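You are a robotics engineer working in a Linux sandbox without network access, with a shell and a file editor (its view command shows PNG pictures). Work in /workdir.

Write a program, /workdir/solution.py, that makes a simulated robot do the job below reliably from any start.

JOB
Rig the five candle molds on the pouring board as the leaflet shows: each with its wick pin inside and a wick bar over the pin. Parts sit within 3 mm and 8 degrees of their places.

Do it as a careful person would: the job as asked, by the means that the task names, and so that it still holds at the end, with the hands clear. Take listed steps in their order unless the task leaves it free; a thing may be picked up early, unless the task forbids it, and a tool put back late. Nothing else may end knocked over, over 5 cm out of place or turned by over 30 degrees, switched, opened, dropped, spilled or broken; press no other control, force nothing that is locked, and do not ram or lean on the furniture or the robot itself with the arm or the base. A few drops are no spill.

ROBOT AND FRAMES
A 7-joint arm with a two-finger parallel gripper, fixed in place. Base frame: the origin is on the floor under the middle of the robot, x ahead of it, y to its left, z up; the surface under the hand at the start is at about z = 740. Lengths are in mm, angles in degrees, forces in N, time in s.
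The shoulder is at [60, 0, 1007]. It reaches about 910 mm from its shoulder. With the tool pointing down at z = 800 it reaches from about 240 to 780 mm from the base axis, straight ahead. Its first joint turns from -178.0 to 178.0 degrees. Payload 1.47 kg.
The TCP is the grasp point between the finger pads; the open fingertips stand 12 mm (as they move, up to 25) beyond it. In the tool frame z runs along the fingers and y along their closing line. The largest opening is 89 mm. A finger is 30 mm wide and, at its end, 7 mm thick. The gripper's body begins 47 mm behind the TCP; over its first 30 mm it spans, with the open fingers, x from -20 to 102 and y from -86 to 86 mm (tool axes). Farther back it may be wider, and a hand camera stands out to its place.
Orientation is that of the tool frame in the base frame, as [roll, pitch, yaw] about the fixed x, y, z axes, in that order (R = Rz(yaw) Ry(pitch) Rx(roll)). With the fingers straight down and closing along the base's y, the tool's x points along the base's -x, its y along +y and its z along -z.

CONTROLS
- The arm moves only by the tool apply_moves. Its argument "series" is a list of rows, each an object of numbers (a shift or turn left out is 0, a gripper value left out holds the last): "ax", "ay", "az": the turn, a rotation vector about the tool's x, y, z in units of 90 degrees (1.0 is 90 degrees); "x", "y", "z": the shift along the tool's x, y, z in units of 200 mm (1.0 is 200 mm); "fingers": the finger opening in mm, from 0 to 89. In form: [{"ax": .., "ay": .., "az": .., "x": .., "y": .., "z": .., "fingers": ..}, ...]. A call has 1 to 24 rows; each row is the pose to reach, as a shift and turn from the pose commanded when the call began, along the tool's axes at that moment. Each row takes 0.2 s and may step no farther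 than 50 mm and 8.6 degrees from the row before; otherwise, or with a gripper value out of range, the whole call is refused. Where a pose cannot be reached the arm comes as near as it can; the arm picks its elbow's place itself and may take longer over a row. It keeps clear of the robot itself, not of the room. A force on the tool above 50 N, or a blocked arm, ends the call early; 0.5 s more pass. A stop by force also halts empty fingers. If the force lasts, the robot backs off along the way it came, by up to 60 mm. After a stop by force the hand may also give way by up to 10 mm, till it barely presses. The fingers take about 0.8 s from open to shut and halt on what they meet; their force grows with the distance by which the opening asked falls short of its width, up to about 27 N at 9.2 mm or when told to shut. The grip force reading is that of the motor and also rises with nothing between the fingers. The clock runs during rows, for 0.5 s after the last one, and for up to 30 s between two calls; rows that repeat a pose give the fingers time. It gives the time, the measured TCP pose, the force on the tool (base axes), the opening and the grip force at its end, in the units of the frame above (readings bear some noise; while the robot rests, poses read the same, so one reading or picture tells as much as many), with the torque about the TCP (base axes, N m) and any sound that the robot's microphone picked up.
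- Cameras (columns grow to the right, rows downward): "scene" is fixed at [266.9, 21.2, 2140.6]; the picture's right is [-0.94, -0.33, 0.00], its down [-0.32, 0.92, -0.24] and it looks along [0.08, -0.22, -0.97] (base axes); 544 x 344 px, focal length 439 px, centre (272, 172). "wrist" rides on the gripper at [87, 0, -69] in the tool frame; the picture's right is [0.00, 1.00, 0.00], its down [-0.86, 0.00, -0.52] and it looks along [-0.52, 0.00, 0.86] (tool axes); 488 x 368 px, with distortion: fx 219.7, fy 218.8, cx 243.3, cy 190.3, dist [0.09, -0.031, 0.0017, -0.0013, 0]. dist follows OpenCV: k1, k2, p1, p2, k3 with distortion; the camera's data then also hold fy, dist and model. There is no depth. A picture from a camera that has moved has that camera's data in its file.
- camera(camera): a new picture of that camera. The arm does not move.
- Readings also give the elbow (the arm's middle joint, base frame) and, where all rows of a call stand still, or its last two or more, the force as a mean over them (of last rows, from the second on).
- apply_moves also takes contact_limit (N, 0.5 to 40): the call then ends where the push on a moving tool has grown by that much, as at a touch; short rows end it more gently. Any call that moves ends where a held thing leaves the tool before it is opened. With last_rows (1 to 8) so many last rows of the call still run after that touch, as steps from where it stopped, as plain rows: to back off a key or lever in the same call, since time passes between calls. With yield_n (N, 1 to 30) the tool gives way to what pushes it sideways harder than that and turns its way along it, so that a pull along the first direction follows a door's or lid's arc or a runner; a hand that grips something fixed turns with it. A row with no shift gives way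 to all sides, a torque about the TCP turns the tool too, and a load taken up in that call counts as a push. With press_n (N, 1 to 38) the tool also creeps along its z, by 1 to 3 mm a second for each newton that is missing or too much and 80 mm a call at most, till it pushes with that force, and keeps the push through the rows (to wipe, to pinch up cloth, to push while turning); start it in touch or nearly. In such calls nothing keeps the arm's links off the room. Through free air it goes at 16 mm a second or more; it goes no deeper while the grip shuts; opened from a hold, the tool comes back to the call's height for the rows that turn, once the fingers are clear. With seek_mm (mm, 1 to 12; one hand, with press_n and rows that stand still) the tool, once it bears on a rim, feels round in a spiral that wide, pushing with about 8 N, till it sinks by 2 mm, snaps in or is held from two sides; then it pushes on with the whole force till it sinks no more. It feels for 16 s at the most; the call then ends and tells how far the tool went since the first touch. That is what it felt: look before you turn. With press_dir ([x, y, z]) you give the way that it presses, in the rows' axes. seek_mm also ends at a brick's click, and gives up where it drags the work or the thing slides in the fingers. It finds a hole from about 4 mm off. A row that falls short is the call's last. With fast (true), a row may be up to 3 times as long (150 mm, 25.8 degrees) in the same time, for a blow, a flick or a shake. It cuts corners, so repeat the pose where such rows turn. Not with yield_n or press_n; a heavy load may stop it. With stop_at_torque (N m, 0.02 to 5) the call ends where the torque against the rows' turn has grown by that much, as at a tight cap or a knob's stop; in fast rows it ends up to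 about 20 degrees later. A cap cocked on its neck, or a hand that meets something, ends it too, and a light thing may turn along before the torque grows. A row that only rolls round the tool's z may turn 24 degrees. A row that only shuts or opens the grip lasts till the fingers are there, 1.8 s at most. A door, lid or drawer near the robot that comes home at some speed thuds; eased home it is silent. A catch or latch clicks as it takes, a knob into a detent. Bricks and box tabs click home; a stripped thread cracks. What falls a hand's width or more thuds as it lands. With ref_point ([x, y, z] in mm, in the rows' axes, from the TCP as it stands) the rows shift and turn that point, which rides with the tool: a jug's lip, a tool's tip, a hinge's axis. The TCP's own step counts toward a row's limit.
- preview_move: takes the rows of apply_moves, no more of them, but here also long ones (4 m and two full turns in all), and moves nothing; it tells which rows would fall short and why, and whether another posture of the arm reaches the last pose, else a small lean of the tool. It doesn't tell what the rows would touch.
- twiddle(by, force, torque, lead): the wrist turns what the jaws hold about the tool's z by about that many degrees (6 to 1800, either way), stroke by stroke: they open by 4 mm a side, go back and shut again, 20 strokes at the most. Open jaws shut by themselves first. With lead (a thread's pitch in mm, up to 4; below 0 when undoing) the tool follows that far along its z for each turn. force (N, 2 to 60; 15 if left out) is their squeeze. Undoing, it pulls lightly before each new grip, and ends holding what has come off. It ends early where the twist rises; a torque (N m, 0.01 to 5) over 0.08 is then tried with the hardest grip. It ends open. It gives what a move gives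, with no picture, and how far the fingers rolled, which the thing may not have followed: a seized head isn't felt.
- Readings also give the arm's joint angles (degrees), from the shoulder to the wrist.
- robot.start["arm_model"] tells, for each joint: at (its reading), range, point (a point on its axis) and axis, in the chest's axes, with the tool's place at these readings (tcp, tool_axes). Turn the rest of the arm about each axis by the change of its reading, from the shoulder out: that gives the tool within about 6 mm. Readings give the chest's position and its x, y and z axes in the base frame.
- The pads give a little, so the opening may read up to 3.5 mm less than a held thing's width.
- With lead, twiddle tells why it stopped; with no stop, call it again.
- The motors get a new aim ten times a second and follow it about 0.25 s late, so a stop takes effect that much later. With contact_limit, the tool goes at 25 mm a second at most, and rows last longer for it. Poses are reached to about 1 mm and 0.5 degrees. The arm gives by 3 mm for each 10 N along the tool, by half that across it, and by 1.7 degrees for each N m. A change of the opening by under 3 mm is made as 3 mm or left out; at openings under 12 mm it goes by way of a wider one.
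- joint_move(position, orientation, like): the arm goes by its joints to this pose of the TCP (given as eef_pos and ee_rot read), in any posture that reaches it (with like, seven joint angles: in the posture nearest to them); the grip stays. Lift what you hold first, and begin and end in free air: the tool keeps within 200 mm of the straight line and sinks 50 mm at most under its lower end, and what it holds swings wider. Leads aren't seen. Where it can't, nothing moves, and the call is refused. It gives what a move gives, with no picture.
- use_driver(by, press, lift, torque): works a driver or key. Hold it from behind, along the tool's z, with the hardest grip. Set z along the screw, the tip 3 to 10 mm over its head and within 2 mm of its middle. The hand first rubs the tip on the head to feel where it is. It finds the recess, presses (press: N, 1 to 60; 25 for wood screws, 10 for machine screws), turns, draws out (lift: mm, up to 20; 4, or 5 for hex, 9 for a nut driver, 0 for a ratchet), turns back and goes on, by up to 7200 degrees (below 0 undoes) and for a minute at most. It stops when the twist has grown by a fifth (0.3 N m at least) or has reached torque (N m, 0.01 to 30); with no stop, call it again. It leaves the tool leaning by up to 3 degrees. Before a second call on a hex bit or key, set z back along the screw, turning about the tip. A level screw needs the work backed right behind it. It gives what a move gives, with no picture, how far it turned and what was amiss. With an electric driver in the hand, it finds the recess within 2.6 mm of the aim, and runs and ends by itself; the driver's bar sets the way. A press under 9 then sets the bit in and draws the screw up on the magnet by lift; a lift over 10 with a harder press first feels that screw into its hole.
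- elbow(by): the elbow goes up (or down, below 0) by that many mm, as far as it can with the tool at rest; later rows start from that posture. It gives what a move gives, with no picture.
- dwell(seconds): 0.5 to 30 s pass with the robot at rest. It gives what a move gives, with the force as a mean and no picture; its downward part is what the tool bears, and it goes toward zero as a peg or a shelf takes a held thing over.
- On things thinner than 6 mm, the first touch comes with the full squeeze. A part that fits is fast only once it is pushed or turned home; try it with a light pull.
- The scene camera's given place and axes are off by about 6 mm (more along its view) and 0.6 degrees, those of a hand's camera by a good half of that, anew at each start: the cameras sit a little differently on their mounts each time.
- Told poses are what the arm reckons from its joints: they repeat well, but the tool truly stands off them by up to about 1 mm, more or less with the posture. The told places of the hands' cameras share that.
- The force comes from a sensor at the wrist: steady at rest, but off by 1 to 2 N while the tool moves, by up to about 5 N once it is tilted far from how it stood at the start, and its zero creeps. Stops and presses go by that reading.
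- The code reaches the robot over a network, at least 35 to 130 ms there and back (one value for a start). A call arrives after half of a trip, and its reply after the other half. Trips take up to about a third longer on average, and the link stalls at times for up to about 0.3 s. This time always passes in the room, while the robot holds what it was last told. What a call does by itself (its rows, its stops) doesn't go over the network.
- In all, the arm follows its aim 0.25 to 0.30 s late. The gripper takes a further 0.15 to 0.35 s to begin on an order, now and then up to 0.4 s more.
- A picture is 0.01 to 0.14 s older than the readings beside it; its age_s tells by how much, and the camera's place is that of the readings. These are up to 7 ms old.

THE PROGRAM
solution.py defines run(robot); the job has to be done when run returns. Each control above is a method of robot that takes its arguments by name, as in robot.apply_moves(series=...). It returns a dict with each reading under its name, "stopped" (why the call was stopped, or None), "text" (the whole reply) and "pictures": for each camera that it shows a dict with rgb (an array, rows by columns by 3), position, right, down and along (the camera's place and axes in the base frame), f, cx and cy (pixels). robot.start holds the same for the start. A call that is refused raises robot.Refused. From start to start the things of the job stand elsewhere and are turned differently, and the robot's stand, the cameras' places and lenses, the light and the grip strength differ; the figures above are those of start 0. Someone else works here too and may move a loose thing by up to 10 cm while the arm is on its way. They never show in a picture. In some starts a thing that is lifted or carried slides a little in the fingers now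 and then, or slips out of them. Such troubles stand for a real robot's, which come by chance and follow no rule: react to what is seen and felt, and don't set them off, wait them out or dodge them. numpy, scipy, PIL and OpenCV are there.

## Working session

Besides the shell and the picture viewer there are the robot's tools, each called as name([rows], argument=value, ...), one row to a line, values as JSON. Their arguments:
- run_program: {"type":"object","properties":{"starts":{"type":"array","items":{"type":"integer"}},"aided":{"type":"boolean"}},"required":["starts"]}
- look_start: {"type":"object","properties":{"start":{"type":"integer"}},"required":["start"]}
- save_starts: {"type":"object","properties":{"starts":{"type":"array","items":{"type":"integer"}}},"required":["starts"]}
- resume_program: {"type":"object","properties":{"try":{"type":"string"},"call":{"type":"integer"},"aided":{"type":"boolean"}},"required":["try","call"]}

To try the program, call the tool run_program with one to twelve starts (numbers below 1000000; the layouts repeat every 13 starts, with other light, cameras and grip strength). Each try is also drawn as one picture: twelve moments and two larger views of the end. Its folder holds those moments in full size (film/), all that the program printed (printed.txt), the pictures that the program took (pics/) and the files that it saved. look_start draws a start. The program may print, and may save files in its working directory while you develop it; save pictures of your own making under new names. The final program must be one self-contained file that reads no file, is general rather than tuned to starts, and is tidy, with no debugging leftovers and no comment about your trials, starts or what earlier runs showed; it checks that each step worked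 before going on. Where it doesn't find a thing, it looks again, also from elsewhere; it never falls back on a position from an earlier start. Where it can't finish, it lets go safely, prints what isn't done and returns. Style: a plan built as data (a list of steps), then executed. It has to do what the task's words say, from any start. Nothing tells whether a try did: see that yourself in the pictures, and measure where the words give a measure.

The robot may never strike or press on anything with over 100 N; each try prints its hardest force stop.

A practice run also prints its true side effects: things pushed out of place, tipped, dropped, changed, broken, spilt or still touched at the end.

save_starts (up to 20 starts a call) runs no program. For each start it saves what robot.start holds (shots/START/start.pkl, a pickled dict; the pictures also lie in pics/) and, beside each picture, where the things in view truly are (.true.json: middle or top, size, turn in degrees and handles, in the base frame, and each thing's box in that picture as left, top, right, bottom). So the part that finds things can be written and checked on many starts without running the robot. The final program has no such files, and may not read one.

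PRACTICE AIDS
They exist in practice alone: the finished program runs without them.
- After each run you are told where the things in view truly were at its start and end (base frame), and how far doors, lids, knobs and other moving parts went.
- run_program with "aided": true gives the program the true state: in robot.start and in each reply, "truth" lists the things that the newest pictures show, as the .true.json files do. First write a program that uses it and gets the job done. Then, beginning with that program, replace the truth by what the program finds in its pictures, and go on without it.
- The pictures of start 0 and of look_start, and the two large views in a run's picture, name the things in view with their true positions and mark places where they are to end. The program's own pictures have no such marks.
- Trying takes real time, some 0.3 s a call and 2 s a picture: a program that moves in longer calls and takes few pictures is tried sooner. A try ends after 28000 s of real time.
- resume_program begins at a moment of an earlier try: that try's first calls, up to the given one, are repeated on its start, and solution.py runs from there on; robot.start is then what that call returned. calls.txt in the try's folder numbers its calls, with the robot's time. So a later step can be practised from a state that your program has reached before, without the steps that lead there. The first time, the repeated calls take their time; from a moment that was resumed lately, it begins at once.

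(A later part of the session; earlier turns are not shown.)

```bash
cd /workdir && cat build.sh && wc -l src/*.py && cat src/a_geom.py src/b_view.py
```

```text
cd /workdir; cat src/a_*.py src/b_*.py src/c_find.py src/c_loc.py src/[d-g]_*.py > lib.py; cat lib.py src/z_dev.py | sed "s/^INJECT = 0.0/INJECT = ${1:-0.0}/" > solution.py; python3 -m pyflakes lib.py 2>/dev/null || python3 -c "import solution"
  203 src/a_geom.py
  206 src/b_view.py
  178 src/c_find.py
  171 src/c_loc.py
  139 src/d_arm.py
  215 src/e_bench.py
  247 src/f_plan.py
  344 src/g_job.py
   37 src/x_drop.py
   15 src/x_sing.py
   22 src/x_survey.py
   77 src/z_dev.py
 1854 total
"""Rig five candle molds on the pouring board: pins, then molds, then bars.

Poses are 4 x 4 matrices in mm; angles are in degrees. The frame of a part has its origin in the
middle of its underside. The frame of the board lies on the table under the middle seat, with x
along the row of seats.
"""
from collections import Counter, namedtuple
from contextlib import suppress
from functools import lru_cache, partial
from itertools import product

import cv2
import numpy as np
from scipy.spatial.transform import Rotation

# ------------------------------------------------------------------------------------------------
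# Sizes
# ------------------------------------------------------------------------------------------------

TABLE_ABOUT = 740.0
SEATS = {"square": -160.0, "oval": -80.0, "diamond": 0.0, "round": 80.0, "hexagon": 160.0}
BOARD_HALF, BOARD_TOP = (210.0, 55.0), 18.0
SEAT_FLOOR, RING_TOP, SEAT_TOP, RING_RADIUS = 21.0, 25.7, 31.0, 16.1
LEAFLET_HALF, LEAFLET_HEIGHT, LEAFLET_DEPTH, LEAFLET_LEAN = 210.0, 265.0, 193.0, 28.0
WORK_AREA = ((-600.0, -320.0), (600.0, 405.0))
PIN_HEIGHT, DISC_RADIUS, DISC_TOP, SHAFT_RADIUS = 88.0, 13.0, 4.0, 2.5
MOLD_HEIGHT, WALL = 65.0, 3.0
BAR_HALF, BAR_SIDE, HUB_RADIUS = 33.7, 12.0, 7.5
POLYGONS = {"square": (22.0, (0, 90, 180, 270)),            # half width, directions of the faces
            "hexagon": (23.0, (0, 60, 120, 180, 240, 300)),
            "diamond": (20.5, (36, 144, 216, 324))}
ELLIPSES = {"round": (24.0, 24.0), "oval": (28.5, 21.0)}
SYMMETRY = {"square": 90, "hexagon": 60, "diamond": 180, "oval": 180, "bar": 180,
            "round": 0, "pin": 0}
BITE = 12.0
UP = np.array([0.0, 0.0, 1.0])
DOWNWARD = np.diag([1.0, -1.0, -1.0])


# ------------------------------------------------------------------------------------------------
# Geometry
# ------------------------------------------------------------------------------------------------

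def pose(position=(0, 0, 0), axes=np.eye(3)):
    matrix = np.eye(4)
    matrix[:3, :3], matrix[:3, 3] = axes, position
    return matrix


def turn(vector):
    return cv2.Rodrigues(np.radians(np.asarray(vector, float)))[0]


def twist_pose(six):
    return pose(six[:3], turn(six[3:]))


def level(x, y, z, yaw=0.0):
    return pose((x, y, z), turn(UP * yaw))


def leaning(yaw, lean):
    """Axes of a tool that points down, has its camera toward yaw, and leans that way."""
    return turn(UP * yaw) @ turn([0, -lean, 0]) @ DOWNWARD


def shifted(matrix, by):
    return pose(by) @ matrix


def inverse(matrix):
    return pose(-matrix[:3, :3].T @ matrix[:3, 3], matrix[:3, :3].T)


def apply(matrix, points):
    return np.asarray(points) @ matrix[:3, :3].T + matrix[:3, 3]


def unit(vector):
    return vector / np.maximum(np.linalg.norm(vector, axis=-1, keepdims=True), 1e-9)


def heading(degrees):
    angle = np.radians(degrees)
    return np.stack([np.cos(angle), np.sin(angle), 0 * angle], axis=-1)


def bearing(vector):
    return np.degrees(np.arctan2(vector[1], vector[0]))


def angle_between(a, b):
    return np.degrees(np.arccos(np.clip(unit(a) @ unit(b), -1, 1)))


def wrap(angle, period=360.0):
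    return (angle + period / 2) % period - period / 2


def box_corners(low, high):
    return np.array(list(product(*zip(low, high))), float)


def grid(low, high, step):
    axes = [np.linspace(a, b, int(abs(b - a) / step) + 1) for a, b in zip(low, high)]
    return np.array(list(product(*axes)))


def ellipse(a, b, count):
    """Points and outward normals of an ellipse."""
    ring = heading(np.arange(count) * 360.0 / count)
    return ring * [a, b, 0], unit(ring * [b, a, 0])


def outline(shape, grow=0.0, count=60, span=0.8):
    """Points and outward normals of a mold's outer wall, moved outward by grow."""
    if shape in ELLIPSES:
        points, normals = ellipse(*ELLIPSES[shape], count)
        return points + grow * normals, normals
    half, directions = POLYGONS[shape]
    faces = heading(np.array(directions, float))
    before = np.roll(faces, 1, axis=0)
    corners = (half + grow) * (faces + before) / (1 + (faces * before).sum(1, keepdims=True))
    share = 0.5 + span * np.linspace(-0.5, 0.5, count // len(faces))[:, None, None]
    points = corners + share * (np.roll(corners, -1, axis=0) - corners)
    return points.transpose(1, 0, 2).reshape(-1, 3), np.repeat(faces, len(share), axis=0)


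def bar_outline():
    """Points and outward normals of a bar's straight sides and ends."""
    along, over = np.r_[-31:-9:10j, 9:31:10j], np.linspace(-4, 4, 7)
    points, normals = [], []
    for side in (1, -1):
        points += [(x, side * BAR_SIDE / 2, 0) for x in along]
        points += [(side * BAR_HALF, y, 0) for y in over]
        normals += [(0, side, 0)] * len(along) + [(side, 0, 0)] * len(over)
    return np.array(points), np.array(normals, float)


def layers(points, heights):
    return np.concatenate([points + UP * z for z in heights])


@lru_cache(maxsize=None)
def surface(kind):
    """Points a few mm apart all over a part."""
    if kind == "pin":
        return np.r_[layers(ellipse(DISC_RADIUS, DISC_RADIUS, 12)[0], [0, DISC_TOP]),
                     layers(ellipse(SHAFT_RADIUS, SHAFT_RADIUS, 4)[0], np.linspace(8, PIN_HEIGHT, 12))]
    if kind == "bar":
        sides = np.array(list(product(np.linspace(-BAR_HALF, BAR_HALF, 11), (-6, 6), (0,))))
        return layers(np.r_[sides, [[0, HUB_RADIUS, 0], [0, -HUB_RADIUS, 0]]], [0, BAR_SIDE])
    return layers(outline(kind, 0, 28, 1.0)[0], np.linspace(0, MOLD_HEIGHT, 7))


def height_of(kind):
    return {"pin": PIN_HEIGHT, "bar": BAR_SIDE}.get(kind, MOLD_HEIGHT)


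def middle(kind, matrix):
    return apply(matrix, UP * height_of(kind) / 2)


def long_axis(kind):
    return 0 if kind == "bar" else 2


def tilt_of(kind, matrix):
    """How far a part is from upright. Molds and bars are the same either way up."""
    tilt = angle_between(matrix[:3, 2], UP)
    return tilt if kind == "pin" else min(tilt, 180 - tilt)


def overlapping(kind, matrix, other_kind, other_matrix):
    """Whether two sightings lie too close together to be two parts."""
    cores = [apply(m, grid((-24, 0, 6), (24, 0, 6), 4) if k == "bar" else [UP * height_of(k) / 2])
             for k, m in ((kind, matrix), (other_kind, other_matrix))]
    room = sum({"pin": 9.0, "bar": 4.5}.get(k, 17.0) for k in (kind, other_kind))
    return np.linalg.norm((cores[0][:, None] - cores[1])[..., :2], axis=2).min() < room


def fingertip(opening):
    """How far the fingers stand beyond the TCP."""
    return np.sqrt(55.0 ** 2 - (opening / 2 - 8.6) ** 2) - 29.8


def finger_boxes(opening):
    """Pads, fingers and knuckles as (low, high) corners in the tool frame."""
    inner, tip = opening / 2, fingertip(opening)
    right = [((-16, inner, tip - 15), (16, inner + 7, tip)),
             ((-16, inner, tip - 50), (16, inner + 14, tip - 14)),
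             ((-16, inner, tip - 62), (16, inner + 28, tip - 40)),
             ((-16, inner, tip - 95), (16, 53 + 0.37 * opening, tip - 54))]
    left = [((low[0], -high[1], low[2]), (high[0], -low[1], high[2])) for low, high in right]
    return right + left


HAND_BOXES = [((-24, -52, -90), (24, 52, -43)),         # body
              ((-38, -52, -250), (38, 52, -85)),        # body and flange
              ((-56, -18, -122), (-24, 18, -76)),       # cable box
              ((30, -16, -125), (105, 16, -56))]        # camera on its stalk

HAND_CORNERS = np.concatenate([box_corners(*box) for box in HAND_BOXES])

# ------------------------------------------------------------------------------------------------
# Pictures and the fitting of known shapes to them
# ------------------------------------------------------------------------------------------------

# Points on edges, with the edge's direction and the direction from its bright side to its dark
# side. Where half is above zero the point lies on a bright stripe of that half width instead.
Edges = namedtuple("Edges", "points along across half")
Fit = namedtuple("Fit", "pose support seen")
BLUR = {"bar": 1.2}


def level_edges(points, normals, z, half=0.0):
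    return Edges(points + UP * z, np.cross(UP, normals), normals, np.full(len(points), half))


def joined(*groups):
    return Edges(*(np.concatenate(field) for field in zip(*groups)))


def subset(edges, keep):
    return Edges(*(field[keep] for field in edges))


def sample(image, pixels):
    """Interpolated values of an image at an array of pixel positions."""
    grid = pixels.reshape(len(pixels), -1, 2).astype(np.float32)
    values = cv2.remap(image, grid, None, cv2.INTER_LINEAR, borderMode=cv2.BORDER_CONSTANT)
    return values.reshape(pixels.shape[:-1] + image.shape[2:])


class View:
    """A picture, the pose of its camera, and which of its pixels the hand leaves free."""

    def __init__(self, picture, mount=np.eye(4), tool=None, opening=None):
        axes = np.c_[picture["right"], picture["down"], picture["along"]]
        self.told = pose(picture["position"], Rotation.from_matrix(axes).as_matrix())
        self.camera = self.told @ mount
        self.tool = tool
        self.focal = np.array([picture["f"], picture.get("fy", picture["f"])])
        self.centre = np.array([picture["cx"], picture["cy"]])
        self.distortion = picture.get("dist", np.zeros(5))
        self.rgb = cv2.GaussianBlur(picture["rgb"].astype(np.float32), (0, 0), 0.6)
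        self.whole = np.zeros(self.rgb.shape[:2], np.float32)
        self.whole[4:-3, 3:-3] = 1
        self.free = self.whole.copy()
        if tool is not None:
            for low, high in finger_boxes(opening):
                self.cover(self.free, apply(tool, box_corners(low, high)))
        self.channels = self.colour_channels()

    @property
    def eye(self):
        return self.camera[:3, 3]

    def colour_channels(self):
        """Tints against the table's colour, to find things by, and lights, to find edges by."""
        red, green, blue = np.moveaxis(self.rgb + 6, 2, 0)
        warm, yellow = np.log(red / green), np.log(green / blue)
        plain = (self.free > 0) & (green > 60) & (abs(warm - 0.12) < 0.2) & (yellow > 0.14)
        warmth, yellowness, light = (np.median(c[plain] if plain.any() else c)
                                     for c in (warm, yellow, red))
        return {"grey": warmth + yellowness - warm - yellow,
                "green": warmth - warm,
                "red": warm - warmth,
                "disc": (blue * np.exp(warmth + yellowness) - red) / light,
                "bar": (0.7 * green - red) / light,
                "rim": np.log(blue + 10),
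                "seat": np.log(np.maximum(red - 0.5 * green, 0) + 20)}

    def project(self, points, camera=None):
        """Pixels of points; what lies far outside the field of view lands outside the picture."""
        local = apply(inverse(self.camera if camera is None else camera), points)
        depth = np.maximum(local[..., 2], 0.6 * np.hypot(local[..., 0], local[..., 1]) + 1e-6)
        x, y = local[..., 0] / depth, local[..., 1] / depth
        k1, k2, p1, p2, k3 = self.distortion
        r2 = x * x + y * y
        radial = 1 + r2 * (k1 + r2 * (k2 + r2 * k3))
        bent = np.stack([x * radial + 2 * p1 * x * y + p2 * (r2 + 2 * x * x),
                         y * radial + 2 * p2 * x * y + p1 * (r2 + 2 * y * y)], axis=-1)
        return bent * self.focal + self.centre

    def sees(self, point):
        return sample(self.free, self.project(point)[None, None])[0, 0] > 0.5

    def cover(self, mask, points, value=0):
        """Paints the convex body of these points into a mask."""
        hull = cv2.convexHull(np.round(self.project(points)).astype(np.int32))
        cv2.fillConvexPoly(mask, hull, value)

    def find_edges(self, channel, edges, matrix, reach, free):
        """Where the picture shows each edge, within reach pixels of where the pose puts it."""
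        pixels, ahead, aside = (self.project(apply(matrix, edges.points + step))
                                for step in (0, 0.5 * edges.along, 0.5 * edges.across))
        along = unit(ahead - pixels)
        normal = along[:, ::-1] * [1, -1]
        scale = 2 * ((aside - pixels) * normal).sum(1)
        normal *= np.sign(scale)[:, None]
        half = np.where(edges.half > 0, np.maximum(edges.half * abs(scale), 0.8), 0)[:, None]
        steps = np.arange(-reach - 0.25, reach + 0.3, 0.25)

        def fall(offset):
            line = pixels[:, None] + (steps + offset)[..., None] * normal[:, None]
            return sum(sign * sample(self.channels[channel],
                                     line + (side * along - 0.7 * sign * normal)[:, None])
                       for side in (-0.8, 0.8) for sign in (1, -1)) / 2

        outer, inner = fall(half), -fall(-half)
        response = np.where(half > 0, np.minimum(outer, inner) + 0.25 * (outer + inner), outer)
        rows = np.arange(len(pixels))
        best = (response * (1 - 0.3 * (steps / reach) ** 2))[:, 1:-1].argmax(1) + 1
        left, peak, right = (response[rows, best + k] for k in (-1, 0, 1))
        nudge = np.clip((right - left) / np.maximum(2 * (2 * peak - left - right), 1e-6), -1, 1)
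        found = pixels + (steps[best] + 0.25 * nudge)[:, None] * normal
        ends = pixels[:, None] + ((half + 1.5) * [-1, 1])[..., None] * normal[:, None]
        seen = sample(free, ends).min(1) > 0.99
        sharp = seen & (peak > 0.035) & (peak > 0.97 * np.maximum(left, right))
        return found, normal, sharp, seen

    def fit(self, channel, model, start, spread, reaches=(3.0, 1.5, 1.0), free=None, about=None,
            change=np.zeros(6)):
        """Fits a pose to the picture's edges.

        model(eye) gives the edges that show from an eye in the thing's own frame. spread tells how
        far the pose may shift and turn from start, along the axes of the frame about; the search
        begins at change.
        """
        free = self.free if free is None else free
        about = start if about is None else about
        local = inverse(about) @ start

        def moved(six):
            return about @ twist_pose(six) @ local

        for reach in reaches:
            matrix = moved(change)
            edges = model(apply(inverse(matrix), self.eye))
            found, normal, sharp, seen = self.find_edges(channel, edges, matrix, reach, free)

            def misses(six):
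                pixels = self.project(apply(moved(six), edges.points[sharp]))
                return ((pixels - found[sharp]) * normal[sharp]).sum(1)

            if sharp.sum() < 6:
                return Fit(matrix, 0.0, seen.mean())
            change = solve(misses, change, spread, 0.3 * reach)
        support = np.exp(-(misses(change) / BLUR.get(channel, 0.7)) ** 2).sum() / seen.sum()
        return Fit(moved(change), support, seen.mean())


def solve(misses, values, spread, tolerance):
    """Robust least squares, with each value held toward zero by its spread."""
    spread = np.asarray(spread, float)
    basis = np.diag(spread)[spread > 0]
    scaled = values[spread > 0] / spread[spread > 0]
    for _ in range(3):
        miss = misses(scaled @ basis)
        slopes = np.array([misses(scaled @ basis + 1e-3 * row) - miss for row in basis]) / 1e-3
        weighted = slopes / (1 + (miss / tolerance) ** 2)
        scaled = scaled - np.linalg.solve(weighted @ slopes.T + np.eye(len(basis)),
                                          weighted @ miss + scaled)
    return scaled @ basis


class Plan:
    """A picture as seen from straight above on one level, over a rectangle of a frame."""

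    def __init__(self, view, frame, z, low, high, step):
        self.step = step
        x, y = np.meshgrid(np.arange(low[0], high[0], step), np.arange(low[1], high[1], step))
        self.points = apply(frame, np.stack([x, y, np.full(x.shape, z)], axis=-1))
        self.pixels = view.project(self.points)

    def of(self, image):
        return sample(image, self.pixels)

    def kernel(self, points):
        """Weights that average a plan over these points around each of its cells."""
        cells = points[:, :2] / self.step
        size = int(abs(cells).max()) + 2
        weights = np.zeros((2 * size + 1, 2 * size + 1), np.float32)
        np.add.at(weights, tuple(np.round(cells[:, ::-1] + size).astype(int).T), 1 / len(points))
        return weights

    def mean(self, image, points):
        return cv2.filter2D(image, -1, self.kernel(points), borderType=cv2.BORDER_CONSTANT)

    def spots(self, image, width):
        """How much brighter than their surroundings things narrower than width are."""
        size = 2 * int(width / 2 / self.step + 0.5) + 1
        shape = cv2.getStructuringElement(cv2.MORPH_ELLIPSE, (size, size))
        return cv2.morphologyEx(self.of(image), cv2.MORPH_TOPHAT, shape)

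    def peaks(self, score, least, apart, most=12):
        score, cells = score.copy(), []
        while len(cells) < most and score.max() > least:
            row, column = np.unravel_index(score.argmax(), score.shape)
            cells.append((row, column))
            cv2.circle(score, (int(column), int(row)), int(apart / self.step), -1e3, -1)
        return cells


def disc_points(inner, outer):
    x, y = (c.ravel() for c in np.meshgrid(*[np.arange(-outer, outer + 0.1, 0.75)] * 2))
    return np.c_[x, y, 0 * x][(np.hypot(x, y) >= inner) & (np.hypot(x, y) <= outer)]
```

```bash
cd /workdir && cat src/c_find.py src/c_loc.py
```

```text
# ------------------------------------------------------------------------------------------------
# Finding the board and the leaflet
# ------------------------------------------------------------------------------------------------

def seat_edges(shape):
    """The bright rim of a seat and the outside of the pin's ring, in the board's frame."""
    edges = joined(level_edges(*outline(shape, 3.4), SEAT_TOP, 1.35),
                   level_edges(*ellipse(RING_RADIUS, RING_RADIUS, 30), RING_TOP))
    return edges._replace(points=edges.points + [SEATS[shape], 0, 0])


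BOARD_EDGES = joined(*(seat_edges(shape) for shape in SEATS))


def guess_board(view, centre, half, step):
    """The share that shows of the best row of five red seats near a place, and its pose."""
    plan = Plan(view, level(*centre[:2], TABLE_ABOUT), RING_TOP, (-half,) * 2, (half,) * 2, step)
    red = plan.of((view.channels["red"] > 0.55) * view.free)
    seats = plan.mean(red, disc_points(0, 24)) - plan.mean(red, disc_points(40, 48))
    best = (-1.0, None)
    for yaw in range(0, 180, 2):
        score = plan.mean(seats, np.outer(list(SEATS.values()), heading(yaw)))
        if score.max() > best[0]:
            x, y, _ = plan.points.reshape(-1, 3)[score.argmax()]
            best = (score.max(), level(x, y, TABLE_ABOUT, yaw))
    return best


def fit_board(view, guess):
    """The board's pose in one picture, from a guess that may be 2 cm off."""
    rims = BOARD_EDGES.points[BOARD_EDGES.half > 0]
    fits = []
    for height in (-8, 0, 8):
        plan = Plan(view, shifted(guess, UP * height), SEAT_TOP, (-230, -70), (230, 70), 1.0)
        score = plan.mean(np.tanh(plan.spots(view.channels["seat"], 8) / 0.15), rims)
        near = (slice(45, -45), slice(205, -205))
        place = plan.points[near].reshape(-1, 3)[score[near].argmax()] - UP * SEAT_TOP
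        fits.append(view.fit("seat", lambda eye: BOARD_EDGES, pose(place, guess[:3, :3]),
                             (10, 10, 10, 0, 0, 3), (4, 2.5, 1.5, 1)))
    return max(fits, key=lambda fit: fit.support)


def calibrate(views, boards):
    """How the hand's camera truly sits and where the board is, from several views of the board."""
    sightings = []
    for view, board in zip(views, boards):
        found, normal, sharp, _ = view.find_edges("seat", BOARD_EDGES, board, 1.0, view.free)
        sightings.append((view, BOARD_EDGES.points[sharp], found[sharp], normal[sharp]))

    def misses(values):
        board, mount = boards[0] @ twist_pose(values[6:]), twist_pose(values[:6])
        return np.concatenate([((view.project(apply(board, points), view.told @ mount) - found)
                                * normal).sum(1) for view, points, found, normal in sightings])

    values = np.zeros(12)
    for tolerance in (10, 2, 0.5):
        values = solve(misses, values, (4, 4, 6, 0.5, 0.5, 0.5, 20, 20, 20, 0, 0, 3), tolerance)
    return twist_pose(values[:6]), boards[0] @ twist_pose(values[6:])


def find_leaflet(views, board):
    """The frame of the leaflet: the middle of its foot line, with y toward the board."""
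    total, weight = 0.0, 1e-6
    for view in views:
        plan = Plan(view, board, 0, (-520, -300), (520, -60), 3.0)
        total = total + plan.of(np.clip(view.channels["grey"], 0, 0.2) * view.free)
        weight = weight + plan.of(view.free)
    pale = (total / weight).astype(np.float32)
    foot = np.outer(np.linspace(-1, 1, 60), [LEAFLET_HALF, 0, 0])
    best = (-1.0, None)
    for yaw in range(-16, 17, 2):
        behind, before = (plan.mean(pale, apply(level(0, 0, 0, yaw), foot + [0, y, 0]))
                          for y in (-6, 6))
        score = behind - before
        if score.max() > best[0]:
            place = plan.points.reshape(-1, 3)[score.argmax()]
            best = (score.max(), pose(place, board[:3, :3] @ turn(UP * yaw)))
    return best[1] if best[0] > 0.06 else None


# ------------------------------------------------------------------------------------------------
# Finding the parts
# ------------------------------------------------------------------------------------------------

def silhouette(points, normals, height, eye):
    """The outline of a low prism: its foot on the side of the eye, its top on the far side."""
    facing = ((eye - points) * normals).sum(1) > 0
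    return level_edges(points + np.outer(~facing, UP * height), normals, 0.0)


def part_model(kind):
    """The colour channel in which a part shows best, and its edges as seen from an eye."""
    if kind == "pin":
        return "disc", lambda eye: level_edges(*ellipse(DISC_RADIUS, DISC_RADIUS, 48), DISC_TOP)
    if kind == "bar":
        return "bar", lambda eye: silhouette(*bar_outline(), BAR_SIDE, eye)
    return "rim", lambda eye: level_edges(*outline(kind, -WALL / 2), MOLD_HEIGHT, WALL / 2)


def fit_standing(view, kind, guess, free):
    """Refines the pose of a part that stands level, at about the guessed height."""
    spread = (5, 5, 0.4, 0, 0, 10 if SYMMETRY[kind] else 0)
    return view.fit(*part_model(kind), guess, spread, (4.0, 3.0, 1.5, 1.2), free)


def pin_guesses(view, plan, free):
    usable = plan.of(free * (view.rgb[..., 1] > 30) * (view.channels["green"] < 0.25)) > 0.99
    grey = np.minimum(plan.spots(np.maximum(view.channels["grey"], -0.2), 40), 0.25) * usable
    score = plan.mean(grey, disc_points(4, 11)) - plan.mean(grey, disc_points(16, 19))
    return [("pin", cell, 0) for cell in plan.peaks(score, 0.07, 18)]


def bar_guesses(view, plan, free):
    green = plan.of((view.channels["green"] > 0.35) * free)
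    yaws = np.arange(0, 180, 7.5)
    body = grid((-32, -4, 0), (32, 4, 0), 1.0)
    points, normals = bar_outline()
    around = np.r_[points + 4 * normals, *[(points + 3 * normals)[normals[:, 0] != 0]] * 2]
    scores = np.array([plan.mean(green, body @ turn(UP * -yaw))
                       - plan.mean(green, around @ turn(UP * -yaw)) for yaw in yaws])
    return [("bar", cell, yaws[scores[(..., *cell)].argmax()])
            for cell in plan.peaks(scores.max(0), 0.4, 22)]


def mold_guesses(view, plan, free):
    usable = plan.of(free * (abs(view.channels["red"]) < 0.3)) > 0.5
    stripes = np.tanh(plan.spots(view.channels["rim"], 8) / 0.15) * usable
    guesses = []
    for kind in SEATS:
        yaws = np.arange(0, SYMMETRY[kind] or 1, 7.5)
        rim = outline(kind, -WALL / 2, 120, 0.95)[0]
        scores = np.array([plan.mean(stripes, rim @ turn(UP * -yaw)) for yaw in yaws])
        guesses += [(kind, cell, yaws[scores[(..., *cell)].argmax()])
                    for cell in plan.peaks(scores.max(0), 0.42, 30, most=4)]
    return guesses


def find_standing(view, frame, low, high, free, bare):
    """All level parts that show in a rectangle of a frame, as (kind, fit).

    free marks the pixels in which a part may show, bare those in which the table may show.
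    """
    found, bare = [], bare.copy()
    for guesses, z, mask, least in ((mold_guesses, MOLD_HEIGHT, free, 0.55),
                                    (bar_guesses, 0.7 * BAR_SIDE, free, 0.45),
                                    (pin_guesses, DISC_TOP, bare, 0.4)):
        plan = Plan(view, frame, z, low, high, 1.5)
        fits = [(kind, fit_standing(view, kind, pose(plan.points[cell] - UP * z,
                                                     frame[:3, :3] @ turn(UP * yaw)), mask))
                for kind, cell, yaw in guesses(view, plan, mask)]
        for kind, fit in sorted(fits, key=lambda item: -item[1].support * item[1].seen):
            if fit.support > least and fit.seen > 0.7 and not any(
                    overlapping(kind, fit.pose, other, known.pose) for other, known in found):
                found.append((kind, fit))
                if kind in SEATS:
                    view.cover(bare, apply(fit.pose, surface(kind)))
    return found


def fit_held(view, kind, expected):
    """The pose of a held part, which may have slid or tipped in the fingers since it was taken."""
    channel, model = part_model(kind)
    if kind in SEATS:
        points, normals = outline(kind)
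        rim = model(None)

        def model(eye):
            facing = (unit((eye - points) * [1, 1, 0]) * normals).sum(1) > 0.3
            return joined(rim, subset(level_edges(points, normals, 0.0), facing))

    pads = apply(view.tool, UP * (fingertip(17.0) - BITE))
    about = level(*pads, bearing(view.tool[:3, 1]) + 90)
    spread = (0.8, 0.7, 8, 0.3, 0.8, 0) if kind == "pin" else (1.5, 0.7, 6, 0.3, 2.0, 2.0)
    free = view.free if kind == "pin" else view.whole
    fits = [view.fit(channel, model, expected, spread, (3.0, 2.0, 1.2), free, about, -drop * np.eye(6)[2])
            for drop in np.arange(0, min(height_of(kind), 30), 3.0)]
    return max(fits, key=lambda fit: fit.support)


def hole_shows(view, matrix):
    """Whether the upper face of a bar in this pose has the hole in it."""
    green = view.rgb[..., 1] - view.rgb[..., 0]
    flanks = np.r_[grid((-27, 0, 0), (-12, 0, 0), 3), grid((12, 0, 0), (27, 0, 0), 3)]
    hole, flank = (sample(green, view.project(apply(matrix, points + UP * BAR_SIDE))[None])
                   for points in (disc_points(0, 2.3), flanks))
    return np.percentile(hole, 30) < 0.75 * np.median(flank)


# ------------------------------------------------------------------------------------------------
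# Finding a part that has fallen, however it lies
# ------------------------------------------------------------------------------------------------

# Rounds of the search: poses kept, variations of each, their size in mm, blur in pixels.
SEARCH_ROUNDS = ([(40, 20, 7.0, 3.0)] * 4 + [(24, 24, 4.0, 2.0)] * 6
                 + [(10, 40, 2.0, 1.2)] * 8 + [(3, 60, 0.8, 0.7)] * 10)


def prism(points, bottom, top, smooth=False, hollow=False):
    """Samples of the faces and of the edges of a prism over a convex outline.

    A row of faces holds point, normal and area. A row of edges holds point, direction, the normals
    of the two faces that meet there, length, and whether the edge shows only as an outline.
    """
    faces, edges = [], []
    sides = np.roll(points, -1, axis=0) - points
    normals = np.cross(unit(sides), UP)
    count = int((top - bottom) / 13) + 1
    rise = (top - bottom) / count
    for corner, side, normal, before in zip(points, sides, normals, np.roll(normals, 1, axis=0)):
        pieces = int(np.linalg.norm(side) / 13) + 1
        length = np.linalg.norm(side) / pieces
        feet = corner + np.outer(np.arange(pieces) + 0.5, side) / pieces
        for z in bottom + rise * (np.arange(count) + 0.5):
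            edges.append([*corner + UP * z, *UP, *normal, *before, rise, smooth])
            faces += [[*foot + UP * z, *normal, length * rise] for foot in feet]
        for foot, (z, end) in product(feet, ((bottom, -UP), (top, UP))):
            depth = WALL if hollow else 0.7 * foot @ normal
            edges.append([*foot + UP * z, *unit(side), *normal, *end, length, False])
            faces.append([*foot + UP * z - normal * depth / 2, *end, length * depth * (1 + hollow)])
    return np.array(faces), np.array(edges)


@lru_cache(maxsize=None)
def solid(kind):
    """The faces and edges of a part, about its middle."""
    half = height_of(kind) / 2
    if kind == "pin":
        ring = ellipse(1, 1, 12)[0]
        prisms = [prism(ring * DISC_RADIUS, -half, DISC_TOP - half, True),
                  prism(ring * SHAFT_RADIUS, DISC_TOP - half, half - 2, True)]
    elif kind == "bar":
        corners = np.array([[1, 1, 0], [-1, 1, 0], [-1, -1, 0], [1, -1, 0]])
        prisms = [prism(corners * [BAR_HALF, half, 0], -half, half)]
    elif kind in ELLIPSES:
        prisms = [prism(ellipse(*ELLIPSES[kind], 16)[0], -half, half, True, True)]
    else:
        corners = outline(kind, 0, 2 * len(POLYGONS[kind][1]), 1.0)[0][::2]
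        prisms = [prism(corners, -half, half, False, True)]
    return [np.concatenate(rows) for rows in zip(*prisms)]


class Clues:
    """Where the free pixels of a picture show the colour of a kind of part, and sharp edges."""

    def __init__(self, view, kind, free):
        self.view, self.kind = view, kind
        grey, green = view.channels["grey"], view.channels["green"]
        if kind == "bar":
            tint = np.clip((green - 0.2) / 0.25, 0, 1)
        else:
            size, scale = (15, 0.08) if kind == "pin" else (101, 0.14)
            spots = cv2.morphologyEx(np.maximum(grey, 0) * (green < 0.3), cv2.MORPH_TOPHAT,
                                     np.ones((size, size), np.uint8))
            tint = np.tanh(spots / scale) * (view.rgb[..., 1] > 30)
        self.tint = tint * free
        lights = np.dstack([np.log(view.rgb + 15), 0.7 * grey]).astype(np.float32)
        dx, dy = cv2.Sobel(lights, -1, 1, 0) / 8, cv2.Sobel(lights, -1, 0, 1) / 8
        xx, yy, xy = (dx * dx).sum(2), (dy * dy).sum(2), (dx * dy).sum(2)
        scale = np.sqrt((xx + yy + 1e-6) * (cv2.GaussianBlur(xx + yy, (0, 0), 2.5) + 0.03 ** 2))
        maps = np.dstack([tint - 0.3, (yy - xx) / scale, -2 * xy / scale]) * free[..., None]
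        self.maps = {blur: cv2.GaussianBlur(maps.astype(np.float32), (0, 0), blur)
                     for *_, blur in set(SEARCH_ROUNDS)}

    def guesses(self, count, table, random):
        """Centres and axes of random poses in which the part covers a pixel of its colour."""
        view, faces = self.view, solid(self.kind)[0]
        chance = self.tint.ravel().astype(float) ** 3 + 1e-9
        picks = random.choice(len(chance), count, p=chance / chance.sum())
        rays = (np.c_[np.unravel_index(picks, self.tint.shape)[::-1]] - view.centre) / view.focal
        rays /= 1 + 0.7 * view.distortion[0] * (rays ** 2).sum(1, keepdims=True)
        rays = np.c_[rays, np.ones(count)] @ view.camera[:3, :3].T
        drop = view.eye[2] - table - random.triangular(0, 10, 110, count)
        points = view.eye + rays * (drop / np.maximum(-rays[:, 2], 0.2))[:, None]
        angles = random.uniform(0, 360, (count, 3))
        angles[:, 1] = random.normal(random.choice([0, 90, 90], count),
                                     random.choice([4, 15, 60], count))
        axes = Rotation.from_euler("ZYZ", angles, degrees=True).as_matrix()
        spots = faces[random.choice(len(faces), count)]
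        upper = np.where((axes[:, 2] * spots[:, 3:6]).sum(1, keepdims=True) < 0, -1, 1)
        return points - (axes @ (upper * spots[:, :3])[..., None])[..., 0], axes

    def rate(self, centres, axes, blur):
        """How well each of many poses fits the colour and the edges, and whether it is in view."""
        (faces, edges), maps = solid(self.kind), self.maps[blur]

        def pixels(points):
            return self.view.project(centres[:, None] + points @ axes.transpose(0, 2, 1))

        sight = unit((self.view.eye - centres)[:, None] @ axes)[:, 0]
        facing = sight @ faces[:, 3:6].T
        area = np.maximum(facing, 0) * faces[:, 6] / faces[:, 6].sum() * 4
        if self.kind != "bar":
            # Bare metal is grey only where it mirrors the ceiling.
            skyward = (2 * facing * (axes[:, 2] @ faces[:, 3:6].T)
                       - (sight * axes[:, 2]).sum(1, keepdims=True))
            area *= 2 * np.clip(2 * skyward, 0, 1)
        score = (area * sample(maps, pixels(faces[:, :3]))[..., 0]).sum(1)
        if blur < 3:
            one, other = sight @ edges[:, 6:9].T > 0, sight @ edges[:, 9:12].T > 0
            length = np.where(edges[:, 13] > 0, one ^ other, one | other) * edges[:, 12]
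            here = pixels(edges[:, :3])
            x, y = np.moveaxis(unit(pixels(edges[:, :3] + edges[:, 3:6]) - here), -1, 0)
            grain = sample(maps, here)
            sharp = grain[..., 1] * (x * x - y * y) + grain[..., 2] * 2 * x * y
            score += 1.5 * (length * sharp).sum(1) / length.sum(1)
        return score, sample(self.view.free, pixels(np.zeros((1, 3))))[:, 0]


def locate(clues, table):
    """The pose of a part that fits the clues of several pictures best, and its score."""
    kind, random = clues[0].kind, np.random.default_rng(0)
    half = UP * height_of(kind) / 2

    def rate(centres, axes, blur):
        resting = table - 1 - (axes[:, 2] @ (surface(kind) - half).T).min(1)
        centres[:, 2] = np.maximum(centres[:, 2], resting)
        scores, views = np.sum([each.rate(centres, axes, blur) for each in clues], axis=0)
        return scores / np.maximum(views, 3)

    batches = [each.guesses(2000, table, random) for each in clues * 2]
    scores = np.concatenate([rate(*batch, 3.0) for batch in batches])
    centres, axes = (np.concatenate(values) for values in zip(*batches))
    for keep, tries, size, blur in SEARCH_ROUNDS:
        order, count = np.argsort(-scores)[:keep].repeat(tries), keep * tries
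        sizes = size * random.uniform(0.1, 1.3, (count, 1))
        sizes[::tries] = 0
        spins = 1.5 * sizes * random.normal(size=(count, 3))
        spins[3::4, long_axis(kind)] = random.uniform(-180, 180, count // 4)
        centres = centres[order] + 0.7 * sizes * random.normal(size=(count, 3))
        axes = axes[order] @ Rotation.from_rotvec(spins, degrees=True).as_matrix()
        axes[2::tries] = axes[2::tries] @ DOWNWARD
        scores = rate(centres, axes, blur)
        best = scores.reshape(keep, tries).argmax(1) + np.arange(keep) * tries
        centres, axes, scores = centres[best], axes[best], scores[best]
    best = scores.argmax()
    return pose(centres[best] - axes[best] @ half, axes[best]), scores[best]


def rolled_bar(views, matrix):
    """The pose of a bar, rolled about its length so that the hole is where the pictures show it."""
    axis = pose(UP * BAR_SIDE / 2)
    rolls = [matrix @ axis @ twist_pose([0, 0, 0, roll, 0, 0]) @ inverse(axis)
             for roll in (0, 90, 180, 270)]
    upward, sideways = sorted(rolls, key=lambda rolled: -rolled[2, 2])[:2]
    top = apply(upward, UP * BAR_SIDE)
    holes = [hole_shows(view, upward) for view in views
             if view.sees(top) and angle_between(view.eye - top, upward[:3, 2]) < 45]
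    return upward if sum(holes) >= len(holes) / 2 else sideways
```

```bash
cd /workdir && cat src/d_arm.py src/e_bench.py
```

```text
# ------------------------------------------------------------------------------------------------
# The arm
# ------------------------------------------------------------------------------------------------

Posture = namedtuple("Posture", "elbow wrist spare")


class Trouble(Exception):
    """A step did not work out."""


class Arm:
    """Moves the tool through poses, and keeps the newest readings."""

    def __init__(self, robot):
        self.robot, self.reading = robot, robot.start
        model = robot.start["arm_model"]
        joints = np.array(model["point"]) + robot.start["chest position"]
        self.shoulder = joints[1]
        self.upper_arm = np.linalg.norm(joints[3] - joints[1])
        self.forearm = np.linalg.norm(joints[4] - joints[3])
        behind = joints[5] - model["tcp"] - robot.start["chest position"]
        self.wrist_back = -behind @ model["axis"][6]
        self.wrist_aside = np.linalg.norm(np.cross(behind, model["axis"][6]))
        self.mount = np.eye(4)
        self.camera_place = inverse(self.tool) @ View(robot.start["pictures"]["wrist"]).told

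    @property
    def tool(self):
        axes = Rotation.from_euler("xyz", self.reading["ee_rot"], degrees=True).as_matrix()
        return pose(self.reading["eef_pos"], axes)

    @property
    def opening(self):
        return self.reading["gripper_width"]

    def outward(self, point):
        return bearing(point - self.shoulder)

    def coordinates(self, tool):
        """Position, twist from outward, and tilt from straight down: moves are linear in these."""
        forward = tool[:3, 2]
        tilt = unit(np.array([forward[1], -forward[0], 0])) * angle_between(-UP, forward)
        yaw = bearing(turn(-tilt) @ tool[:3, 0])
        return np.r_[tool[:3, 3], wrap(yaw - self.outward(tool[:3, 3])), turn(UP * -yaw) @ tilt]

    def from_coordinates(self, values):
        yaw = self.outward(values[:3]) + values[3]
        return pose(values[:3], turn(UP * yaw) @ turn(values[4:]) @ DOWNWARD)

    def between(self, start, end, step):
        """Evenly spaced poses after start, up to end."""
        a, b = self.coordinates(start), self.coordinates(end)
        swing = abs(b[3] - a[3] + wrap(self.outward(b[:3]) - self.outward(a[:3])))
        count = int(np.ceil(max(np.linalg.norm(b[:3] - a[:3]) / step,
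                                np.hypot(np.linalg.norm(b[4:] - a[4:]), swing) / 6.5, 0.5)))
        return [self.from_coordinates(a + (b - a) * (k + 1) / count) for k in range(count)]

    def through(self, waypoints, step=35.0):
        poses = [self.tool]
        for waypoint in waypoints:
            poses += self.between(poses[-1], waypoint, step)
        return poses[1:]

    def posture(self, tool):
        """Where elbow and wrist are with the elbow up, and how much reach there is to spare."""
        flange = tool[:3, 3] - self.wrist_back * tool[:3, 2] - self.shoulder
        hinge = heading(bearing(flange) + 90)
        wrist = flange - self.wrist_aside * unit(np.cross(tool[:3, 2], hinge))
        span = np.linalg.norm(wrist)
        cosine = (span ** 2 + self.upper_arm ** 2 - self.forearm ** 2) / (2 * span * self.upper_arm)
        elbow = turn(-hinge * np.degrees(np.arccos(np.clip(cosine, -1, 1)))) @ wrist / span
        return Posture(self.shoulder + self.upper_arm * elbow, self.shoulder + wrist,
                       self.upper_arm + self.forearm - span)

    def run(self, poses, opening=None, **options):
        """Goes through closely spaced poses, as far as the first touch if one is asked for."""
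        for first in range(0, len(poses), 24):
            origin, rows = inverse(self.tool), []
            for target in poses[first:first + 24]:
                change = origin @ target
                spin = Rotation.from_matrix(change[:3, :3]).as_rotvec(degrees=True)
                values = np.r_[change[:3, 3] / 200, spin / 90].tolist()
                rows.append(dict(zip(("x", "y", "z", "ax", "ay", "az"), values)))
                if opening is not None:
                    rows[-1]["fingers"] = float(np.clip(opening, 0, 89))
            self.reading = self.robot.apply_moves(series=rows, **options)
            stopped = self.reading["stopped"]
            if stopped and options and "left the tool" not in stopped:
                return
            if stopped or np.linalg.norm(self.tool[:3, 3] - target[:3, 3]) > 6:
                raise Trouble(stopped or "the arm fell short")

    def move(self, *waypoints, step=35.0, opening=None):
        """Goes through waypoints in free air and comes to rest."""
        self.run(self.through(waypoints, step) + [waypoints[-1]], opening)

    def feel(self, target, step, force):
        """Goes to a pose until it touches something. Tells how far it stayed above the pose."""
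        self.run(self.through([target], step), contact_limit=force)
        return self.tool[2, 3] - target[2, 3]

    def grip(self, opening):
        self.run([self.tool] * 3, opening)

    def pause(self, seconds):
        self.reading = self.robot.dwell(seconds=seconds)

    def is_wound(self, limit):
        """Whether the upper arm has rolled so far that the first joint may run out of range."""
        return abs(self.reading["joint angles"][2]) > limit

    def unwind(self, target):
        """Goes to a pose by the joints, into the posture with the elbow up."""
        like = [self.outward(target[:3, 3]), 10, 0, 95, 0, 75, 0]
        angles = Rotation.from_matrix(target[:3, :3]).as_euler("xyz", degrees=True)
        self.reading = self.robot.joint_move(position=target[:3, 3].tolist(),
                                             orientation=angles.tolist(), like=like)

    def rest_pose(self, table):
        """A pose high above the near side of the table, clear of everything."""
        yaw = self.outward(self.tool[:3, 3])
        x, y, _ = self.shoulder + 430 * heading(yaw)
        return pose((x, y, table + 280), leaning(yaw, 0))

    def look(self):
        picture = self.robot.camera(camera="wrist")["pictures"]["wrist"]
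        return View(picture, self.mount, self.tool, self.opening)

    def viewpoint(self, point, distance, twist=0.0, lean=0.0, slant=15.0):
        """A tool pose within reach whose camera sees the point slant degrees off the tool's axis."""
        sight = turn([0, -slant, 0]) @ UP * distance
        for more in range(0, 40, 5):
            axes = leaning(self.outward(point) + twist, lean + more)
            tool = pose(point - axes @ (sight + self.camera_place[:3, 3]), axes)
            if self.posture(tool).spare > 15:
                break
        return tool

# ------------------------------------------------------------------------------------------------
# What is known of the bench
# ------------------------------------------------------------------------------------------------

def leaflet_surface():
    """Points on the two faces of the leaflet's stand and on its ends."""
    across, up, back = grid((-1, 0, 0), (1, 1, 1), 0.05).T
    shell = (abs(across) > 0.99) | (back < 0.01) | (back > 0.99)
    front = -up * LEAFLET_HEIGHT * np.tan(np.radians(LEAFLET_LEAN))
    depth = front - back * (1 - up) * LEAFLET_DEPTH
    return np.c_[across * LEAFLET_HALF, depth, up * LEAFLET_HEIGHT][shell]


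SURE_SCORE, LEAD_SCORE = 0.6, 0.35
CLAMP_BOXES = [((-234, -13, 0), (-208, 13, 9)), ((208, -13, 0), (234, 13, 9))]
BOARD_BOXES = [((-BOARD_HALF[0], -BOARD_HALF[1], 0), (*BOARD_HALF, BOARD_TOP)), *CLAMP_BOXES]
BOARD_SURFACE = np.concatenate([grid(low[:2] + high[2:], high, 6) for low, high in BOARD_BOXES]
                               + [BOARD_EDGES.points])
LEAFLET_SURFACE = leaflet_surface()

# The place of one part. Slots are listed in the order of the leaflet: pins, molds, bars.
Slot = namedtuple("Slot", "kind seat")
SLOTS = [Slot(kind or seat, seat) for kind in ("pin", None, "bar") for seat in SEATS]


def slots_below(slot):
    return [other for other in SLOTS[:SLOTS.index(slot)] if other.seat == slot.seat]


class Part:
    """A part and its pose. It counts as fallen if it is not upright on the table or in a slot."""

    def __init__(self, kind, matrix, trust=1.0, fallen=False):
        self.kind, self.pose, self.trust, self.fallen = kind, matrix, trust, fallen

    @property
    def points(self):
        return apply(self.pose, surface(self.kind))

    @property
    def middle(self):
        return middle(self.kind, self.pose)

    def overlaps(self, other):
        return overlapping(self.kind, self.pose, other.kind, other.pose)


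class Bench:
    """The board, the leaflet, the loose parts, and the parts that are in their slots."""

    def __init__(self, board, leaflet):
        self.board, self.leaflet = board, leaflet
        self.loose, self.rigged = [], {}

    @property
    def table(self):
        return self.board[2, 3]

    @property
    def parts(self):
        return self.loose + list(self.rigged.values())

    @property
    def fallen(self):
        return [part for part in self.loose if part.fallen]

    @property
    def missing(self):
        """The kinds of the parts whose whereabouts are not known, the large ones first."""
        lack = Counter(slot.kind for slot in SLOTS) - Counter(part.kind for part in self.parts)
        return sorted(lack.elements(), key=lambda kind: (kind not in SEATS, kind))

    def place_of(self, slot):
        """The pose in which the part of a slot has to end."""
        if slot.kind == "bar":
            return self.board @ level(SEATS[slot.seat], 0, SEAT_FLOOR + MOLD_HEIGHT, 90)
        return self.board @ level(SEATS[slot.seat], 0, SEAT_FLOOR)

    def is_open(self, slot):
        return slot not in self.rigged and all(below in self.rigged for below in slots_below(slot))

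    def is_covered(self, slot):
        return any(slot in slots_below(other) for other in self.rigged)

    def forget(self, part):
        """Takes a part off the lists, along with what rests on it."""
        gone = {slot for slot, other in self.rigged.items() if other is part}
        self.loose = [other for other in self.loose if other is not part]
        self.rigged = {slot: other for slot, other in self.rigged.items()
                       if gone.isdisjoint([slot, *slots_below(slot)])}

    def obstacles(self, without=None, seat=None):
        """Points on everything but one part and what is in one seat, each with a radius."""
        parts = self.loose + [part for slot, part in self.rigged.items() if slot.seat != seat]
        groups = [(apply(self.board, BOARD_SURFACE), 1.0), (apply(self.leaflet, LEAFLET_SURFACE), 9.0)]
        groups += [(part.points, 1.5) for part in parts if part is not without]
        return np.concatenate([np.c_[points, np.full(len(points), radius)] for points, radius in groups])

    def on_table(self, point):
        x, y, _ = apply(inverse(self.board), point)
        return WORK_AREA[0][0] < x < WORK_AREA[1][0] and WORK_AREA[0][1] < y < WORK_AREA[1][1]

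    def mask(self, view, parts, boxes=()):
        """The pixels that are not taken up by the hand, the leaflet, these parts and these boxes."""
        free = view.free.copy()
        view.cover(free, apply(self.leaflet, LEAFLET_SURFACE * 1.02))
        for part in parts:
            view.cover(free, part.points)
        for box in boxes:
            view.cover(free, apply(self.board, box_corners(*box)))
        return free

    def note(self, view, fading=0.9):
        """Adds the parts that a picture shows standing on the table, or refines their poses."""
        others = self.fallen + list(self.rigged.values())
        below = apply(inverse(self.board), view.eye)
        low = np.maximum(below[:2] - below[2], np.array(WORK_AREA[0]) - 40)
        high = np.minimum(below[:2] + below[2], np.array(WORK_AREA[1]) + 40)
        for part in self.loose:
            part.trust *= fading
        for kind, fit in find_standing(view, self.board, low, high, self.mask(view, others),
                                       self.mask(view, others, BOARD_BOXES)):
            distance = np.linalg.norm(view.eye - fit.pose[:3, 3])
            part = Part(kind, fit.pose, fit.support * fit.seen ** 2 * min(1, 250 / distance))
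            rivals = [old for old in self.loose if old.overlaps(part)]
            if self.on_table(part.middle) and all(
                    part.trust > old.trust and not old.fallen for old in rivals):
                self.loose = [old for old in self.loose if old not in rivals] + [part]

    def sightings(self, views, part, slot=None):
        """The fits of an upright part in those pictures that have a plain view of it."""
        others = self.loose + [other for place, other in self.rigged.items()
                               if slot is None or place.seat != slot.seat]
        fits = []
        for view in views:
            distance = np.linalg.norm(view.eye - part.middle)
            if distance < 380 and view.sees(part.middle):
                before = [other for other in others if other is not part
                          and np.linalg.norm(view.eye - other.middle) < distance + 20]
                free = self.mask(view, before, BOARD_BOXES * (slot is None and part.kind not in SEATS))
                fits.append(fit_standing(view, part.kind, part.pose, free))
        return [fit for fit in fits if fit.seen > 0.8]

    def bears_out(self, fits, part, slot=None):
        """Whether fits show a part where it is thought to be; in a slot, to the tolerance asked."""
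        changes = [inverse(part.pose) @ fit.pose for fit in fits if fit.support > 0.35]
        if not changes or slot is None:
            return bool(changes)
        x, y, yaw = np.mean([[*change[:2, 3], bearing(change[:3, 0])] for change in changes], axis=0)
        return np.hypot(x, y) < 2.5 and abs(yaw) < 6

    def check(self, views):
        """Forgets the upright parts that the pictures show not to be there. Returns them."""
        entries = [(part, None) for part in self.loose if not part.fallen]
        entries += [(part, slot) for slot, part in self.rigged.items()
                    if slot.kind != "pin" or not self.is_covered(slot)]
        gone = [part for part, slot in entries
                if (fits := self.sightings(views, part, slot)) and not self.bears_out(fits, part, slot)]
        for part in gone:
            self.forget(part)
        return gone

    def search(self, views, kind):
        """The likeliest pose of one more part of a kind in these pictures, and its score."""
        known = [part for part in self.parts if (part.kind == "bar") == (kind == "bar")]
        clues = []
        for view in views:
            area = np.zeros_like(view.free)
            cells = apply(self.board, grid((*WORK_AREA[0], 0), (*WORK_AREA[1], 0), 25))
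            view.cover(area, cells[np.linalg.norm(cells - view.eye, axis=1) < 520], 1)
            free = cv2.erode(self.mask(view, known, CLAMP_BOXES), np.ones((5, 5), np.uint8))
            clues.append(Clues(view, kind, free * area))
        matrix, score = locate(clues, self.table)
        return (rolled_bar(views, matrix) if kind == "bar" else matrix), score

    def admit(self, views, kind, matrix):
        """Lists a part that was found: in a slot, upright on the table, or fallen."""
        part = Part(kind, matrix, fallen=True)
        if tilt_of(kind, matrix) < 10:
            for slot in filter(self.is_open, SLOTS):
                placed = Part(slot.kind, self.place_of(slot))
                if (slot.kind == kind and np.linalg.norm(placed.middle - part.middle) < 5
                        and self.bears_out(self.sightings(views, placed, slot), placed, slot)):
                    self.rigged[slot] = placed
                    return
            if part.middle[2] - height_of(kind) / 2 < self.table + 3:
                part = Part(kind, level(*part.middle[:2], self.table, bearing(matrix[:3, 0])))
        self.loose.append(part)

    def review(self, views, centre):
        """Brings the lists up to date with pictures from around a point.

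        Returns the places farther off at which a missing part seems to lie.
        """
        def is_near(point):
            return np.linalg.norm((point - centre)[:2]) < 120

        for part in self.fallen:
            if is_near(part.middle):
                self.forget(part)
        for _ in range(2):
            leads, settled = [], set()
            for kind in self.missing:
                if kind not in settled:
                    matrix, score = self.search(views, kind)
                    point = middle(kind, matrix)
                    if score > SURE_SCORE and is_near(point):
                        self.admit(views, kind, matrix)
                    else:
                        settled.add(kind)
                        leads += [point] * (score > LEAD_SCORE and not is_near(point))
            if not self.check(views):
                break
        return leads
```

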